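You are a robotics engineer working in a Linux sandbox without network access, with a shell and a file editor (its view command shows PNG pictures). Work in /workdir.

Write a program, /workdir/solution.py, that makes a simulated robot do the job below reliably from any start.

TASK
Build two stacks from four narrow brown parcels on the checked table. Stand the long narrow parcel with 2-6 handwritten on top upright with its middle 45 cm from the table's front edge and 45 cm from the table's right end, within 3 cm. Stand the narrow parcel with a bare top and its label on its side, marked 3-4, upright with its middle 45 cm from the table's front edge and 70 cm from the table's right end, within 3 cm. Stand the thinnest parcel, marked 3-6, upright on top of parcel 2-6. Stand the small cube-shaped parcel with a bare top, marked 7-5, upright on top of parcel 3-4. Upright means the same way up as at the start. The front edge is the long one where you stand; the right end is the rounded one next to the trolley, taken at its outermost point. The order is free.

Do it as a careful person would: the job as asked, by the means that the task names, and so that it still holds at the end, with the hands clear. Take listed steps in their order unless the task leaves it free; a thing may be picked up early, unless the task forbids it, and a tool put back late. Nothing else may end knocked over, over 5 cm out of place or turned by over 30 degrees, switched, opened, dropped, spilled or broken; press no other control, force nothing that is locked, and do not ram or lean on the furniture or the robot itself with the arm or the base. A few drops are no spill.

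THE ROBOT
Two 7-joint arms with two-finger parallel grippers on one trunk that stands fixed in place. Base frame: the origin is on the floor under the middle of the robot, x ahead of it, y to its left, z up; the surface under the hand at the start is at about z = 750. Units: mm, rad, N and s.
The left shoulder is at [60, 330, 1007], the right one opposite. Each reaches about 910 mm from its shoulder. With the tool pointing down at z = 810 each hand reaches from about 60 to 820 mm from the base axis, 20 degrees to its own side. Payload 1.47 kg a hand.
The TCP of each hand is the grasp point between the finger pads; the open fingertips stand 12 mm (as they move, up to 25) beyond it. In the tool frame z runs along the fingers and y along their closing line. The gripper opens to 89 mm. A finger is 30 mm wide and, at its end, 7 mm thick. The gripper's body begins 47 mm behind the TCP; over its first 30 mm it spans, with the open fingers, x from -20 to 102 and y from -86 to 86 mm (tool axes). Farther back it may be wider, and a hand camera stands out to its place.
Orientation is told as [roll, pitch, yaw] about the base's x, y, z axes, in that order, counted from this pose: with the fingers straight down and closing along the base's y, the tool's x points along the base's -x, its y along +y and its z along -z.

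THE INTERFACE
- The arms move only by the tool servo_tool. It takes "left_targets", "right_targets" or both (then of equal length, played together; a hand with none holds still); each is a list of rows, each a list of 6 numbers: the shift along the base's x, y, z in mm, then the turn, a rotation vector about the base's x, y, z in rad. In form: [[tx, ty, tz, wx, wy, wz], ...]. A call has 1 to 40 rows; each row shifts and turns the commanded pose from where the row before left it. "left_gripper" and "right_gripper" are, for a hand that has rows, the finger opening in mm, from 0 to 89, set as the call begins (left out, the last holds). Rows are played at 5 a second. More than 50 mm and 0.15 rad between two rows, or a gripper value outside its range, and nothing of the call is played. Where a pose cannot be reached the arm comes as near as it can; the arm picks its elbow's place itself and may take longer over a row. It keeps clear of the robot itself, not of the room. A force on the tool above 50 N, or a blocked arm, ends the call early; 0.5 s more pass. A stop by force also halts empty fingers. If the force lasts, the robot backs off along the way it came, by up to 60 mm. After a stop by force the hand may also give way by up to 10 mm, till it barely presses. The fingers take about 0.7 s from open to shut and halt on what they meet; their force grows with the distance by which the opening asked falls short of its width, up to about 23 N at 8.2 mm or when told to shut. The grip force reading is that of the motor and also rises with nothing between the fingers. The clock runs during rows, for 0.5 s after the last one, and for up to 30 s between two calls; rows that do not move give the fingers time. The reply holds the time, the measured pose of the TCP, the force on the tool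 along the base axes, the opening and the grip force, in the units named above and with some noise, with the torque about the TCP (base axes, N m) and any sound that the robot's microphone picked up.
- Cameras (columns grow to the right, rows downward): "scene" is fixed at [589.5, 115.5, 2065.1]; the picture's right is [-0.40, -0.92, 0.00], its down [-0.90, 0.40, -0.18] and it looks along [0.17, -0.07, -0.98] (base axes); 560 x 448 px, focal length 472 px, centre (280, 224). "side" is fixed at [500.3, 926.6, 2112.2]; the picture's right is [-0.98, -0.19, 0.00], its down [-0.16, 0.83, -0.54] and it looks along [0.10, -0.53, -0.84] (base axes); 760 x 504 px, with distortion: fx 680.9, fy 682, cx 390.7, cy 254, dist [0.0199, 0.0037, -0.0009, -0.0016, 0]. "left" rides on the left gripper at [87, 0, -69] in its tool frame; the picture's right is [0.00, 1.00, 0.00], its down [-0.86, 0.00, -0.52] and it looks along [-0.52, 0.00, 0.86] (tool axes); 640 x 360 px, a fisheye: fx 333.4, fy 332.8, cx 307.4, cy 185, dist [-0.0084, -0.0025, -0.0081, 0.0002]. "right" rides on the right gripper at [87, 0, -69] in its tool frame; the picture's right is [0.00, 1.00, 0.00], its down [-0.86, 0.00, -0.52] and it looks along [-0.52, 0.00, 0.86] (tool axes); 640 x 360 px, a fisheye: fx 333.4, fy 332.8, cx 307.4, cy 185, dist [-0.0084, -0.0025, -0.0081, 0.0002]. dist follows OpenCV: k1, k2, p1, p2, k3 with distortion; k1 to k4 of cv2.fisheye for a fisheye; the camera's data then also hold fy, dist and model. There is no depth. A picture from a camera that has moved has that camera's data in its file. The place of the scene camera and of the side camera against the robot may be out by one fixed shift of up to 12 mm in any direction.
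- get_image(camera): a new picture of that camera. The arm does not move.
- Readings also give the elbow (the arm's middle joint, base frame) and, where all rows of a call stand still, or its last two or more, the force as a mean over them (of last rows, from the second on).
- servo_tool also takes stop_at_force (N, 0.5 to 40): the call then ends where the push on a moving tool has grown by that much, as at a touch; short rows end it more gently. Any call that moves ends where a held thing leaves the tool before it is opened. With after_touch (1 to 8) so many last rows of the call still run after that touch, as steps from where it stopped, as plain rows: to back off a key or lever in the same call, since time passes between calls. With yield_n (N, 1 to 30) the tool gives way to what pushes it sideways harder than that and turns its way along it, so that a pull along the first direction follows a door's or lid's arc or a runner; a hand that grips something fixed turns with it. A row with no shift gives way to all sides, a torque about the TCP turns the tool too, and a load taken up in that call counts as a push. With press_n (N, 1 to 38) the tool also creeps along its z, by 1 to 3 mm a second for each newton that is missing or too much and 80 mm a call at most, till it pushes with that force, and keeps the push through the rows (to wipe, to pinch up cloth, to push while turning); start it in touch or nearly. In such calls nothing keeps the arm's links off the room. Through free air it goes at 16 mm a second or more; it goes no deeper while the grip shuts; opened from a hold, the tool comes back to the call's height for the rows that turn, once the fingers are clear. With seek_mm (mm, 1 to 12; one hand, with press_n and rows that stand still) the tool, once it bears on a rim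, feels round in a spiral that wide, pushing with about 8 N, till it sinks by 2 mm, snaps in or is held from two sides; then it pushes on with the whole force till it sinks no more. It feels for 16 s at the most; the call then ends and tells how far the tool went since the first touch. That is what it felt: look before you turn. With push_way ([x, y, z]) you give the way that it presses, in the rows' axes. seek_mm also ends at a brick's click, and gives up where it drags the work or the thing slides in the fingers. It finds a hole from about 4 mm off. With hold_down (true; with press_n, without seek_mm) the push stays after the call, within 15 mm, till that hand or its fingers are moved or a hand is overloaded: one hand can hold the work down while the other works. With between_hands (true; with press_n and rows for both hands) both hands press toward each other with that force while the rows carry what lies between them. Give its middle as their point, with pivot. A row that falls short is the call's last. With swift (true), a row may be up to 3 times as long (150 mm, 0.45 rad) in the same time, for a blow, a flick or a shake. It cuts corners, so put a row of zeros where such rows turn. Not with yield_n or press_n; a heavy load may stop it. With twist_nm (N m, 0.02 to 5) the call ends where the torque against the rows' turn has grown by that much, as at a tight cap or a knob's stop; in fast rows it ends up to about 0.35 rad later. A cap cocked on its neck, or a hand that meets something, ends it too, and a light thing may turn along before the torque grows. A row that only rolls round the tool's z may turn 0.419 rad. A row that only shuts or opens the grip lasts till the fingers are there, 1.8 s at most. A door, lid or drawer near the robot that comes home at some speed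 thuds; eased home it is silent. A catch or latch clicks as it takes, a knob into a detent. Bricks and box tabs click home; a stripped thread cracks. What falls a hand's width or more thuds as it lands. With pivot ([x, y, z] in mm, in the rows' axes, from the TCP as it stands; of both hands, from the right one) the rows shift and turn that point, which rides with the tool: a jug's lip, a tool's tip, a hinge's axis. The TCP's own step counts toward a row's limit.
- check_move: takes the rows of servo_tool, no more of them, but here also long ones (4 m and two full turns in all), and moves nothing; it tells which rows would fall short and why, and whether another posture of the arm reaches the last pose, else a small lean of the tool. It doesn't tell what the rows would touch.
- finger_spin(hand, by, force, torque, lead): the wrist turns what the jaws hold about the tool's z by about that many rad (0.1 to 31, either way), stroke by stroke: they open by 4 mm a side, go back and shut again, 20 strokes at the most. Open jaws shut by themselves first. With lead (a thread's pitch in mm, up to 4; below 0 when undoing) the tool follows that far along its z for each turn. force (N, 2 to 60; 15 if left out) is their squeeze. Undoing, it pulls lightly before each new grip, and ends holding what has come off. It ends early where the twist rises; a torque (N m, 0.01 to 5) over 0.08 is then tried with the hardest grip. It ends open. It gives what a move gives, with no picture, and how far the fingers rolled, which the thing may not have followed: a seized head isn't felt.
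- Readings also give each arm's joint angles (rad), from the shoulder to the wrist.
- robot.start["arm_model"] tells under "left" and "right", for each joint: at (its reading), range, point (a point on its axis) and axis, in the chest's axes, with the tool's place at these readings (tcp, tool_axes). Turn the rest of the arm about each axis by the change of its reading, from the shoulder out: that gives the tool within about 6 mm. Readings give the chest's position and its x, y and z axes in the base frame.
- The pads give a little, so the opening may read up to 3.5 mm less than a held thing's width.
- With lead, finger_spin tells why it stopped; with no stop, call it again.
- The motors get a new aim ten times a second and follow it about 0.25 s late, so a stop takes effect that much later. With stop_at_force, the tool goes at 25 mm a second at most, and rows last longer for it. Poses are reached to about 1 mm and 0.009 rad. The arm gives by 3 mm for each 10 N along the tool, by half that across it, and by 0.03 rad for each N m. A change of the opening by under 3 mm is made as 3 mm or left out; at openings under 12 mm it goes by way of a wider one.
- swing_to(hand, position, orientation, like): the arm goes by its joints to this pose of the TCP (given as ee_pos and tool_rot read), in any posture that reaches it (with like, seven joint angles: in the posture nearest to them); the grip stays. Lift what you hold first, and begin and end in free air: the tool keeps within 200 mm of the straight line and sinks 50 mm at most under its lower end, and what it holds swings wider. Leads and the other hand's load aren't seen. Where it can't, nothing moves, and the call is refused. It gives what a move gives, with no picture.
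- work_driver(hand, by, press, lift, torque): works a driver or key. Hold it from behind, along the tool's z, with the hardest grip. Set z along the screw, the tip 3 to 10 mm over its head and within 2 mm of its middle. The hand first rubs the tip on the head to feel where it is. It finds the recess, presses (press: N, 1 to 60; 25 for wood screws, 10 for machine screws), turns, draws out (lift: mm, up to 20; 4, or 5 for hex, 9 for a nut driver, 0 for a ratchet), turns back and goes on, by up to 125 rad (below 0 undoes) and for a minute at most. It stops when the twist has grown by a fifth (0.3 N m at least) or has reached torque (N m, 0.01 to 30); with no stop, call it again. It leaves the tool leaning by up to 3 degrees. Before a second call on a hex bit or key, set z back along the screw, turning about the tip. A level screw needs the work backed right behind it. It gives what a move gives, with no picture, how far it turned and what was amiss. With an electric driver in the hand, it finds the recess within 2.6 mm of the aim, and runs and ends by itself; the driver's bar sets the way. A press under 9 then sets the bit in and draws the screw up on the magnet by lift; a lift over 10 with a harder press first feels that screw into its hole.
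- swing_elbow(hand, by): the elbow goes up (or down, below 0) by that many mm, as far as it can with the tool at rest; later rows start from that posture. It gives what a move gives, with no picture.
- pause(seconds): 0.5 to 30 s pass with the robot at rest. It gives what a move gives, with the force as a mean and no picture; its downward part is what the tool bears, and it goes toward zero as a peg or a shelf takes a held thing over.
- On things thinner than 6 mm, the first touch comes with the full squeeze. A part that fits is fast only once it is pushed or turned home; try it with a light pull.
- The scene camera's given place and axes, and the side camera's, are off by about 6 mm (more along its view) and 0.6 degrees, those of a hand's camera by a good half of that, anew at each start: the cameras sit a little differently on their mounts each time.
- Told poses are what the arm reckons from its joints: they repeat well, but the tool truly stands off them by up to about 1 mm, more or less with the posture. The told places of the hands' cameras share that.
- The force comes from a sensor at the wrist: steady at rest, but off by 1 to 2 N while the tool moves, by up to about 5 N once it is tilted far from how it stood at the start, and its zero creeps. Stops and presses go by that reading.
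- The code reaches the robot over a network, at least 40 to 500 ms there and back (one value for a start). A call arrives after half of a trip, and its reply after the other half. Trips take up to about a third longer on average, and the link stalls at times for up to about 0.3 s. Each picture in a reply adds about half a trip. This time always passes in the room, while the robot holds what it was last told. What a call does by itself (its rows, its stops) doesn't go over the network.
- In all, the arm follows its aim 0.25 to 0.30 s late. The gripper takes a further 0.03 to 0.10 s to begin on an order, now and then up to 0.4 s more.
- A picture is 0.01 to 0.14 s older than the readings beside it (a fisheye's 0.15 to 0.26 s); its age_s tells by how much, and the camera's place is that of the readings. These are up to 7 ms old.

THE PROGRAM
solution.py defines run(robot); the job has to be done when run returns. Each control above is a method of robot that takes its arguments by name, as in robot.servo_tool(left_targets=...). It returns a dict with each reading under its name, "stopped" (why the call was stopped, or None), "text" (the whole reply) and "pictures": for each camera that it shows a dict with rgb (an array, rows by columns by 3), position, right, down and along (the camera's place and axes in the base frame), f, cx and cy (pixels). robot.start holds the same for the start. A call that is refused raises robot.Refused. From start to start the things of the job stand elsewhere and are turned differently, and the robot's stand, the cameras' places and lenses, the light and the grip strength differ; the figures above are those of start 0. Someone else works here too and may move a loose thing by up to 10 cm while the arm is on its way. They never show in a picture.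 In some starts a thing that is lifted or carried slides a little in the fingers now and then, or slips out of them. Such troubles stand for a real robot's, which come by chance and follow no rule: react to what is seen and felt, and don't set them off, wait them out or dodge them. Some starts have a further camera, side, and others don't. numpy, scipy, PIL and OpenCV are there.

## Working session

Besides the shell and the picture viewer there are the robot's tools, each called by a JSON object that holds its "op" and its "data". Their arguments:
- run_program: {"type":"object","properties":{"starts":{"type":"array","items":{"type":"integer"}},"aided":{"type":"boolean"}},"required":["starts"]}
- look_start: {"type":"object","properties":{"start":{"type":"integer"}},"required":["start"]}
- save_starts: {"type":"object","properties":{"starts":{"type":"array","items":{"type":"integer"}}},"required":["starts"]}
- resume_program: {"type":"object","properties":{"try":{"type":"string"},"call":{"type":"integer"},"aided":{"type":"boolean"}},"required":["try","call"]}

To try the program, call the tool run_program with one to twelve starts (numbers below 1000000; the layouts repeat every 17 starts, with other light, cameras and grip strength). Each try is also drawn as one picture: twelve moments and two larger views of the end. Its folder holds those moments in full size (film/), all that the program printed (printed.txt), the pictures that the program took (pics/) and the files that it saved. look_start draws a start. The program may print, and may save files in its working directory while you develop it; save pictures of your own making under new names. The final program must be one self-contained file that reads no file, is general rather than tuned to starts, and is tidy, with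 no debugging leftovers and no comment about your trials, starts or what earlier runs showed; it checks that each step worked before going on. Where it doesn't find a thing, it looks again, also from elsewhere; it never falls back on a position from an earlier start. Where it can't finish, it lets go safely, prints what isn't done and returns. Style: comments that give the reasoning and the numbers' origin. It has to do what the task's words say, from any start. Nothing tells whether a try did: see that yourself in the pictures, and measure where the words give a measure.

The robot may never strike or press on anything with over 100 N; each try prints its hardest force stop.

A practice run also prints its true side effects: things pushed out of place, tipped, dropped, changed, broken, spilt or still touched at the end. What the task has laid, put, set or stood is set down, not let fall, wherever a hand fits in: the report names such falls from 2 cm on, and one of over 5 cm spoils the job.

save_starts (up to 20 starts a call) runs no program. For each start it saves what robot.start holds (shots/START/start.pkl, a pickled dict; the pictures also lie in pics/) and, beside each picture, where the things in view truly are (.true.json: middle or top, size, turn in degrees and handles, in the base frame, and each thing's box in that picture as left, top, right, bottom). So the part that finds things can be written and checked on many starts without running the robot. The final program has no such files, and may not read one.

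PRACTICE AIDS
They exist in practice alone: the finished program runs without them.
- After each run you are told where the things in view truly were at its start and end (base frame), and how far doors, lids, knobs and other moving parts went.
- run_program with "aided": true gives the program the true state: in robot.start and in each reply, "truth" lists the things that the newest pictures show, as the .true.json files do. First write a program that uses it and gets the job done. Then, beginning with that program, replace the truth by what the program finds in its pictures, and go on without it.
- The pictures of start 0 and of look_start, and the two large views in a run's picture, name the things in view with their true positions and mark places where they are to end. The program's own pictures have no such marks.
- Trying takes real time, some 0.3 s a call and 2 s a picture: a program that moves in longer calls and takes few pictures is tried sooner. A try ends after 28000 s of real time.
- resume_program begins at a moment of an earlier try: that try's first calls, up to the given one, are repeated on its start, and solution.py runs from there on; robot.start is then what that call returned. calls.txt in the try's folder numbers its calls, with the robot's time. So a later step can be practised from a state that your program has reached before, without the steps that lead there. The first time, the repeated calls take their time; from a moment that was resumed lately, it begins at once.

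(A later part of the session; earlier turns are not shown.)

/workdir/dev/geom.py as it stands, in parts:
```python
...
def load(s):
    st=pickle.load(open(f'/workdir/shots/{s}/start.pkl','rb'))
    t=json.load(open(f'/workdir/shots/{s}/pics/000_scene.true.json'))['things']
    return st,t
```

{"op": "run_program", "data": {"starts": [4], "aided": true}}

```text
start 4: the program ran to its end; ended at 148 s after 98 calls; force stops 0; side effects: none; picture: runs/004_start4/film.png
truly, at the start (base frame, mm): parcel middle [612.0, -37.0, 810.0], turned -90.0 degrees; sorting table top [1010.0, 60.0, 750.0], turned -90.0 degrees; parcel middle [641.0, 132.0, 810.0], turned -90.0 degrees; parcel middle [622.0, -184.0, 810.0], turned 36.0 degrees; parcel middle [590.0, 406.0, 795.0], turned 69.0 degrees
truly, at the end (base frame, mm): parcel middle [860.0, -101.0, 810.0], turned -79.0 degrees; sorting table top [1010.0, 60.0, 750.0], turned -90.0 degrees; parcel middle [861.0, 151.0, 810.0], turned -99.0 degrees; parcel middle [860.0, -101.0, 930.0], turned 11.0 degrees; parcel middle [861.0, 151.0, 915.0], turned 81.0 degrees
truly, parts that move: scanner trigger slides from 0 (shut) to 5 (open) mm: -0 at the start, -0 to -0 on the way, -0 at the end
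] [0.001, 0.523, 2.773] F [-1.0, 0.3, -0.4] T [-0.05, -0.17, 0.02] w 88.4 0.1 None [0.01, 0.075, -0.19, 2.281, 0.721, 0.424, -1.154] []
   truth 7-5 [529.0, 429.0, 795.0] 68.0 0
 119.1 move       left [528.8, 429.6, 870.3] [-0.002, 0.524, 2.763] F [-1.0, 0.3, -0.5] T [-0.06, -0.17, 0.01] w 88.4 0.0 None [-0.033, 0.007, -0.206, 2.466, 0.93, 0.37, -1.445] []
 122.5 down       left [528.8, 428.1, 814.2] [-0.002, 0.524, 2.754] F [-0.9, 0.3, -0.5] T [-0.06, -0.16, 0.02] w 88.4 0.0 None [-0.049, 0.169, -0.161, 2.424, 1.265, 0.323, -1.768] []
 124.7 grip       left [529.4, 428.7, 815.9] [-0.002, 0.522, 2.756] F [-2.2, -0.5, 3.6] T [0.11, -0.14, 0.06] w 79.2 26.1 None [-0.049, 0.166, -0.162, 2.424, 1.255, 0.323, -1.756] []
 126.5 lift       left [528.5, 429.0, 832.2] [0.005, 0.524, 2.759] F [-1.2, 0.2, -2.3] T [-0.06, -0.22, 0.02] w 79.2 25.1 None [-0.042, 0.115, -0.18, 2.442, 1.152, 0.34, -1.66] []
 127.7 weigh      left [528.3, 428.8, 832.8] [0.004, 0.524, 2.759] F [-1.0, 0.1, -1.6] T [-0.04, -0.19, 0.02] w 79.2 25.5 None [-0.044, 0.113, -0.18, 2.443, 1.15, 0.34, -1.658] []
   truth 7-5 [528.0, 429.0, 812.0] 68.0 0
 130.4 move       left [528.4, 428.6, 954.8] [0.003, 0.522, 2.758] F [-1.1, 0.5, -2.0] T [-0.09, -0.21, 0.0] w 79.2 24.4 None [-0.094, -0.182, -0.194, 2.421, 0.565, 0.553, -1.11] []
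 135.7 move       left [860.9, 151.7, 954.0] [-0.005, 0.53, 2.981] F [-1.4, 0.4, -1.5] T [-0.08, -0.22, 0.0] w 79.2 24.3 None [0.291, 1.049, -0.168, 0.693, 0.124, 0.876, 0.033] []
   truth 7-5 [862.0, 151.0, 933.0] 81.0 1
 138.7 set        left [860.7, 151.2, 936.2] [-0.004, 0.529, 2.981] F [-1.4, 1.0, 0.3] T [-0.05, -0.06, -0.04] w 79.2 24.8 stopped in row 9 (left hand): the force on the tool changed by as much as was asked; the commanded pose now lies on the row's line, as far along as the tool got [0.293, 1.049, -0.162, 0.744, 0.126, 0.829, 0.03] []
   truth 7-5 [861.0, 151.0, 915.0] 81.0 0
 140.9 grip       left [861.4, 150.8, 936.1] [-0.004, 0.527, 2.981] F [-1.0, 0.5, -0.8] T [-0.07, -0.19, -0.02] w 88.7 0.1 None [0.291, 1.059, -0.162, 0.724, 0.126, 0.841, 0.031] []
 143.1 move       left [821.0, 157.5, 1024.3] [-0.004, 0.527, 2.981] F [-0.9, 1.0, -0.9] T [-0.14, -0.17, -0.05] w 88.7 0.0 None [0.328, 0.768, -0.176, 0.983, 0.105, 0.874, 0.028] []
   truth 7-5 [861.0, 151.0, 915.0] 81.0 0
 147.4 move       left [450.5, 329.2, 1130.0] [-0.004, 0.499, -3.14] F [-1.0, 0.7, -0.8] T [-0.1, -0.18, -0.05] w 88.7 0.1 None [0.318, -0.698, -0.22, 2.344, -0.237, 0.993, 0.195] []
```

```bash
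cd /workdir; ls runs/004_start4; cut -c1-175 runs/004_start4/printed.txt | head -62
```

```text
calls.txt
film
film.png
log.pkl
pics
printed.txt
solution.py
2-6 tilt 29.999999999999996 depth 25.703193977868622
   truth 2-6 [612.0, -37.0, 810.0] -90.0 0
  10.1 move       right [613.0, -38.5, 1080.7] [0.0, 0.527, -3.142] F [-0.8, 0.1, -0.2] T [-0.02, -0.14, -0.01] w 88.7 0.1 None [0.274, 0.171, 0.318, 1.688, -0.435, 0.881, 0.7
  12.4 move       right [611.4, -37.3, 939.4] [0.004, 0.524, 3.141] F [-0.6, 0.4, -0.6] T [-0.06, -0.12, -0.03] w 88.7 0.1 None [0.309, 0.293, 0.248, 1.918, -0.644, 0.569, 1.0
   truth 2-6 [612.0, -37.0, 810.0] -90.0 0
  14.4 move       right [612.2, -36.7, 901.1] [-0.002, 0.524, 3.138] F [-0.9, 1.3, 0.2] T [-0.13, -0.12, -0.07] w 88.7 0.1 None [0.333, 0.354, 0.208, 1.941, -0.726, 0.49, 1.10
  18.6 down       right [611.7, -36.1, 842.1] [-0.005, 0.522, 3.138] F [-0.5, 0.3, 0.0] T [-0.04, -0.08, 0.0] w 88.7 0.1 None [0.389, 0.463, 0.126, 1.95, -0.862, 0.386, 1.244]
  20.8 grip       right [612.5, -36.0, 844.6] [-0.005, 0.522, -3.14] F [-1.4, -0.5, 3.4] T [-0.09, 0.04, 0.05] w 70.0 25.8 None [0.384, 0.459, 0.131, 1.95, -0.855, 0.384, 1.23
  22.6 lift       right [611.2, -36.7, 861.9] [0.005, 0.524, -3.14] F [-0.6, 0.3, -3.0] T [-0.03, -0.12, -0.01] w 69.5 24.6 None [0.377, 0.422, 0.15, 1.95, -0.819, 0.428, 1.19
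  23.9 weigh      right [611.7, -37.1, 862.0] [0.005, 0.524, -3.141] F [-0.8, 0.3, -3.1] T [-0.04, -0.14, -0.02] w 69.5 24.2 None [0.375, 0.422, 0.15, 1.95, -0.817, 0.428, 1.1
   truth 2-6 [612.0, -38.0, 827.0] -90.0 1
  27.2 move       right [799.6, -36.3, 864.7] [0.003, 0.524, -3.141] F [-0.9, 0.5, -2.8] T [-0.06, -0.16, -0.02] w 69.5 24.3 None [0.297, 1.0, 0.222, 1.012, -0.585, 0.717, 0.7
  28.9 move       right [860.5, -100.7, 864.2] [-0.004, 0.525, -2.944] F [-0.9, 0.4, -3.0] T [-0.05, -0.16, -0.04] w 69.5 24.7 None [0.169, 1.241, 0.363, 0.62, -0.478, 0.805, 
   truth 2-6 [861.0, -101.0, 829.0] -79.0 1
  31.8 set        right [858.5, -100.2, 845.1] [-0.004, 0.522, -2.944] F [-1.1, 0.5, -1.9] T [-0.02, 0.01, -0.03] w 69.2 23.5 stopped in row 9 (right hand): the force on the t
   truth 2-6 [860.0, -101.0, 810.0] -79.0 0
  34.0 grip       right [859.5, -100.4, 845.3] [-0.002, 0.524, -2.944] F [-0.8, 0.4, -0.3] T [-0.04, -0.15, -0.03] w 88.7 0.0 None [0.168, 1.253, 0.353, 0.646, -0.482, 0.766, 
  36.4 move       right [820.2, -107.5, 935.2] [-0.002, 0.525, -2.944] F [-0.5, 0.1, -0.4] T [-0.01, -0.11, -0.01] w 88.7 0.0 None [0.08, 0.888, 0.375, 1.063, -0.473, 0.735, 0
   truth 2-6 [860.0, -101.0, 810.0] -79.0 0
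  41.5 move       right [451.1, -330.2, 1130.9] [0.008, 0.494, 3.141] F [-0.7, 0.4, -0.3] T [-0.05, -0.13, -0.01] w 88.7 0.0 None [-0.283, -0.691, 0.202, 2.34, 0.197, 0.993, -
3-4 tilt 27.5 depth 27.45453689467574
   truth 3-4 [641.0, 132.0, 810.0] -90.0 0
  45.9 move       left [640.5, 131.9, 1080.4] [0.002, 0.482, -3.138] F [-0.8, 0.3, -1.0] T [-0.04, -0.17, -0.01] w 88.7 0.0 None [0.229, 0.124, 0.161, 1.737, -0.26, 0.846, 0.5
  48.4 move       left [640.6, 132.6, 940.2] [-0.002, 0.478, 3.136] F [-0.7, 0.3, -0.7] T [-0.05, -0.14, -0.02] w 88.7 0.1 None [0.241, 0.244, 0.119, 1.983, -0.4, 0.496, 0.658
   truth 3-4 [641.0, 132.0, 810.0] -90.0 0
  50.5 move       left [640.9, 131.7, 899.7] [0.0, 0.478, -3.136] F [-0.8, 0.6, -1.0] T [-0.09, -0.16, -0.03] w 88.7 0.1 None [0.267, 0.312, 0.082, 2.011, -0.473, 0.407, 0.742
  54.0 down       left [640.5, 132.1, 843.3] [0.0, 0.483, 3.138] F [-0.7, 0.5, -0.7] T [-0.07, -0.14, -0.03] w 88.7 0.0 None [0.321, 0.417, 0.002, 2.035, -0.583, 0.269, 0.85] 
  56.2 grip       left [641.0, 132.0, 845.1] [0.0, 0.485, 3.138] F [-2.1, 1.1, 2.5] T [-0.03, -0.1, -0.04] w 77.2 26.1 None [0.319, 0.415, 0.002, 2.033, -0.581, 0.271, 0.848] 
  58.0 lift       left [641.0, 132.6, 860.4] [-0.002, 0.482, 3.138] F [-0.4, 0.6, -3.7] T [-0.08, -0.15, -0.04] w 77.2 25.3 None [0.3, 0.382, 0.03, 2.032, -0.546, 0.309, 0.81]
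  59.2 weigh      left [641.1, 132.7, 860.5] [-0.002, 0.482, 3.138] F [-0.8, 0.6, -3.3] T [-0.08, -0.17, -0.03] w 77.2 25.0 None [0.3, 0.382, 0.03, 2.032, -0.548, 0.309, 0.81]
   truth 3-4 [641.0, 133.0, 825.0] -90.0 0
  62.8 move       left [800.6, 130.9, 863.2] [-0.004, 0.475, -3.138] F [-0.9, 0.3, -3.1] T [-0.05, -0.17, -0.01] w 77.2 25.2 None [0.209, 0.864, 0.117, 1.236, -0.375, 0.614, 0
  64.4 move       left [860.3, 149.2, 862.6] [0.005, 0.484, 2.991] F [-0.7, 0.0, -2.7] T [-0.02, -0.13, 0.02] w 77.2 25.7 None [0.14, 1.161, 0.227, 0.73, -0.305, 0.789, 0.192]
   truth 3-4 [861.0, 149.0, 826.0] -99.0 0
  67.4 set        left [859.4, 150.4, 845.2] [0.002, 0.485, 2.983] F [-1.0, 0.7, -2.0] T [-0.09, -0.18, -0.02] w 77.2 25.6 stopped in row 9 (left hand): the force on the tool 
   truth 3-4 [860.0, 150.0, 810.0] -99.0 0
  69.6 grip       left [859.5, 150.3, 845.1] [0.002, 0.476, 2.983] F [-0.8, 0.6, -0.6] T [-0.09, -0.14, -0.03] w 88.4 0.0 None [0.138, 1.187, 0.223, 0.73, -0.305, 0.77, 0.183]
  71.8 move       left [823.5, 156.4, 934.6] [0.002, 0.475, 2.983] F [-0.6, 0.3, -1.4] T [-0.06, -0.16, -0.01] w 88.4 0.0 None [0.091, 0.86, 0.241, 1.063, -0.291, 0.771, 0.209
   truth 3-4 [861.0, 151.0, 810.0] -99.0 0
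  76.2 move       left [450.6, 328.5, 1130.2] [0.0, 0.504, 3.137] F [-1.3, 0.6, -1.0] T [-0.07, -0.22, -0.03] w 88.4 0.1 None [-0.15, -0.688, 0.11, 2.354, 0.115, 0.969, -0.093
   truth 2-6 [860.0, -101.0, 810.0] -79.0 0
3-6 tilt 35.0 depth 22.028617354561693
   truth 3-6 [622.0, -184.0, 810.0] 36.0 0
  79.8 move       right [620.6, -185.4, 1081.3] [0.002, 0.611, -2.51] F [-0.4, 0.4, -0.4] T [-0.03, -0.08, -0.05] w 88.7 0.0 None [-0.021, -0.049, 0.206, 1.99, 0.417, 0.677, -
  82.0 move       right [622.1, -183.2, 940.1] [0.002, 0.613, -2.51] F [-0.5, 0.3, -0.2] T [-0.02, -0.09, -0.05] w 88.7 0.0 None [0.003, 0.127, 0.246, 2.189, 0.651, 0.318, -0.
   truth 3-6 [622.0, -184.0, 810.0] 36.0 0
  84.8 move       right [621.7, -184.4, 899.3] [0.0, 0.609, -2.519] F [-0.4, 0.4, -0.6] T [-0.02, -0.1, -0.05] w 88.7 0.0 None [-0.012, 0.209, 0.284, 2.206, 0.761, 0.22, -1.07
  88.0 down       right [622.2, -182.8, 847.4] [-0.002, 0.609, -2.511] F [-0.3, 0.5, -0.3] T [-0.05, -0.07, -0.04] w 88.7 0.1 None [-0.093, 0.346, 0.405, 2.19, 0.934, 0.101, -
  90.4 grip       right [622.1, -183.3, 847.6] [0.0, 0.609, -2.51] F [-0.1, 0.4, -0.4] T [-0.08, -0.03, -0.04] w 47.9 25.8 None [-0.094, 0.346, 0.405, 2.19, 0.934, 0.103, -1.2
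  92.2 lift       right [622.1, -183.6, 867.6] [0.0, 0.609, -2.51] F [-0.4, 0.4, -1.9] T [-0.03, -0.09, -0.05] w 47.9 25.7 None [-0.058, 0.29, 0.353, 2.199, 0.864, 0.152, -1.2
  93.5 weigh      right [622.2, -183.7, 867.6] [0.0, 0.609, -2.51] F [-0.6, 0.2, -2.0] T [0.0, -0.11, -0.05] w 47.9 26.0 None [-0.059, 0.29, 0.353, 2.199, 0.864, 0.152, -1.204
   truth 3-6 [622.0, -185.0, 830.0] 36.0 0
  96.1 move       right [621.8, -183.8, 988.6] [0.002, 0.611, -2.518] F [-0.5, 0.0, -2.6] T [0.04, -0.13, -0.03] w 47.9 25.7 None [0.005, 0.045, 0.22, 2.147, 0.534, 0.433, -0.
  99.5 move       right [859.8, -101.6, 988.6] [-0.003, 0.615, -2.95] F [-0.5, 0.5, -1.6] T [-0.06, -0.1, -0.06] w 47.9 25.9 None [0.325, 1.031, -0.096, 0.665, 0.031, 0.834, 0
   truth 3-6 [859.0, -102.0, 950.0] 11.0 0
 102.7 set        right [859.5, -100.0, 967.5] [-0.004, 0.611, -2.948] F [-0.6, 0.4, -1.9] T [-0.03, -0.13, -0.03] w 47.9 25.9 stopped in row 10 (right hand): the force on the
   truth 3-6 [860.0, -101.0, 930.0] 11.0 0
 105.2 grip       right [859.8, -99.8, 967.2] [-0.003, 0.614, -2.948] F [-0.7, 0.3, -0.6] T [-0.04, -0.14, -0.03] w 88.7 0.1 None [0.33, 1.025, -0.096, 0.74, 0.03, 0.768, 0.09
 107.6 move       right [814.7, -109.4, 1052.9] [-0.003, 0.614, -2.948] F [-0.9, 0.3, -0.5] T [-0.04, -0.16, -0.04] w 88.7 0.1 None [0.356, 0.717, -0.105, 1.03, 0.014, 0.787, 
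   truth 3-6 [860.0, -101.0, 930.0] 11.0 0
 111.9 move       right [449.4, -329.6, 1128.9] [-0.002, 0.501, -3.142] F [-0.9, 0.1, -0.3] T [-0.02, -0.15, -0.01] w 88.7 0.1 None [0.276, -0.7, -0.195, 2.353, -0.202, 0.984,
   truth 3-4 [861.0, 151.0, 810.0] -99.0 0
```

View /workdir/runs/004_start4/film.png

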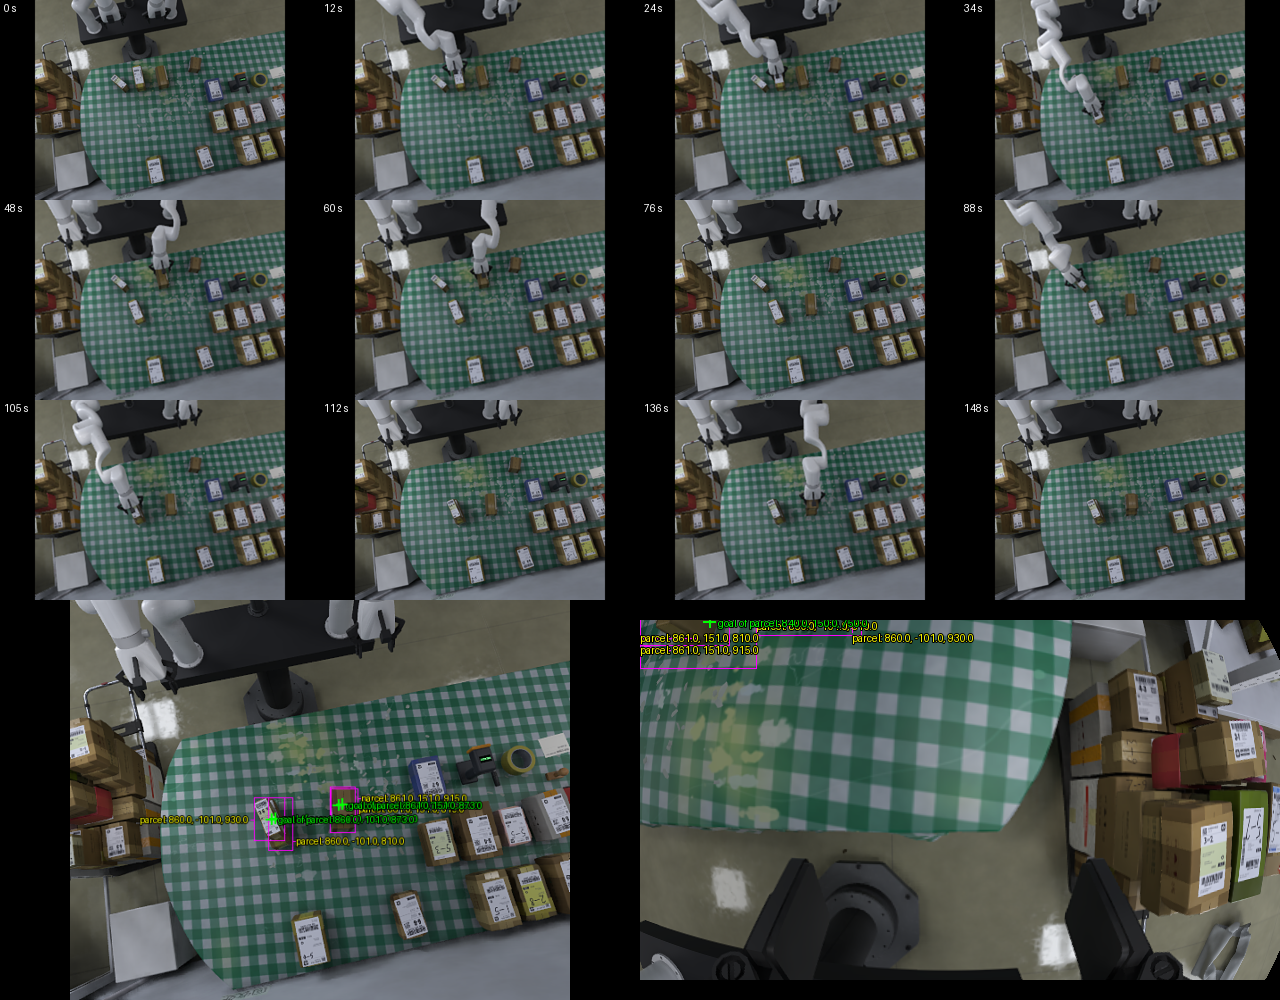

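```bash
cd /workdir; cat > dev/sheet.py <<'E'
import pickle,sys,cv2,numpy as np
def sheet(ims,cols,path,scale=1.0):
    ims=[cv2.resize(i,(int(640*scale),int(360*scale)),interpolation=cv2.INTER_AREA) if scale else i for i in ims]
    while len(ims)%cols: ims.append(ims[0]*0)
    cv2.imwrite(path,np.vstack([np.hstack(ims[i:i+cols]) for i in range(0,len(ims),cols)])[...,::-1])
if __name__=='__main__':
    log=pickle.load(open(sys.argv[1],'rb'))
    tags=sys.argv[2].split(',')
    ims=[]
    for e in log:
        if e['cam']!='scene' and e['tag'].split()[0] in tags:
            im=e['pic']['rgb'].copy(); cv2.putText(im,e['tag'],(5,20),0,.7,(255,255,0),2); ims.append(im)
    sheet(ims,len(tags),'/tmp/s.png',float(sys.argv[3]))
E
python3 dev/sheet.py runs/004_start4/log.pkl high,low,near,gripped,left 0.6; grep -A3 "^7-5" runs/004_start4/printed.txt | cut -c1-150
```

```text
7-5 tilt 29.999999999999996 depth 25.703193977868622
   truth 7-5 [590.0, 406.0, 795.0] 69.0 0
 114.5 move       left [589.9, 406.0, 1079.8] [-0.002, 0.522, 2.775] F [-1.0, 0.3, -0.8] T [-0.06, -0.18, 0.02] w 88.4 0.0 None [-0.021, -0.136, -0.20
 116.9 move       left [590.2, 405.8, 910.2] [0.001, 0.523, 2.773] F [-1.0, 0.3, -0.4] T [-0.05, -0.17, 0.02] w 88.4 0.1 None [0.01, 0.075, -0.19, 2.2
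```

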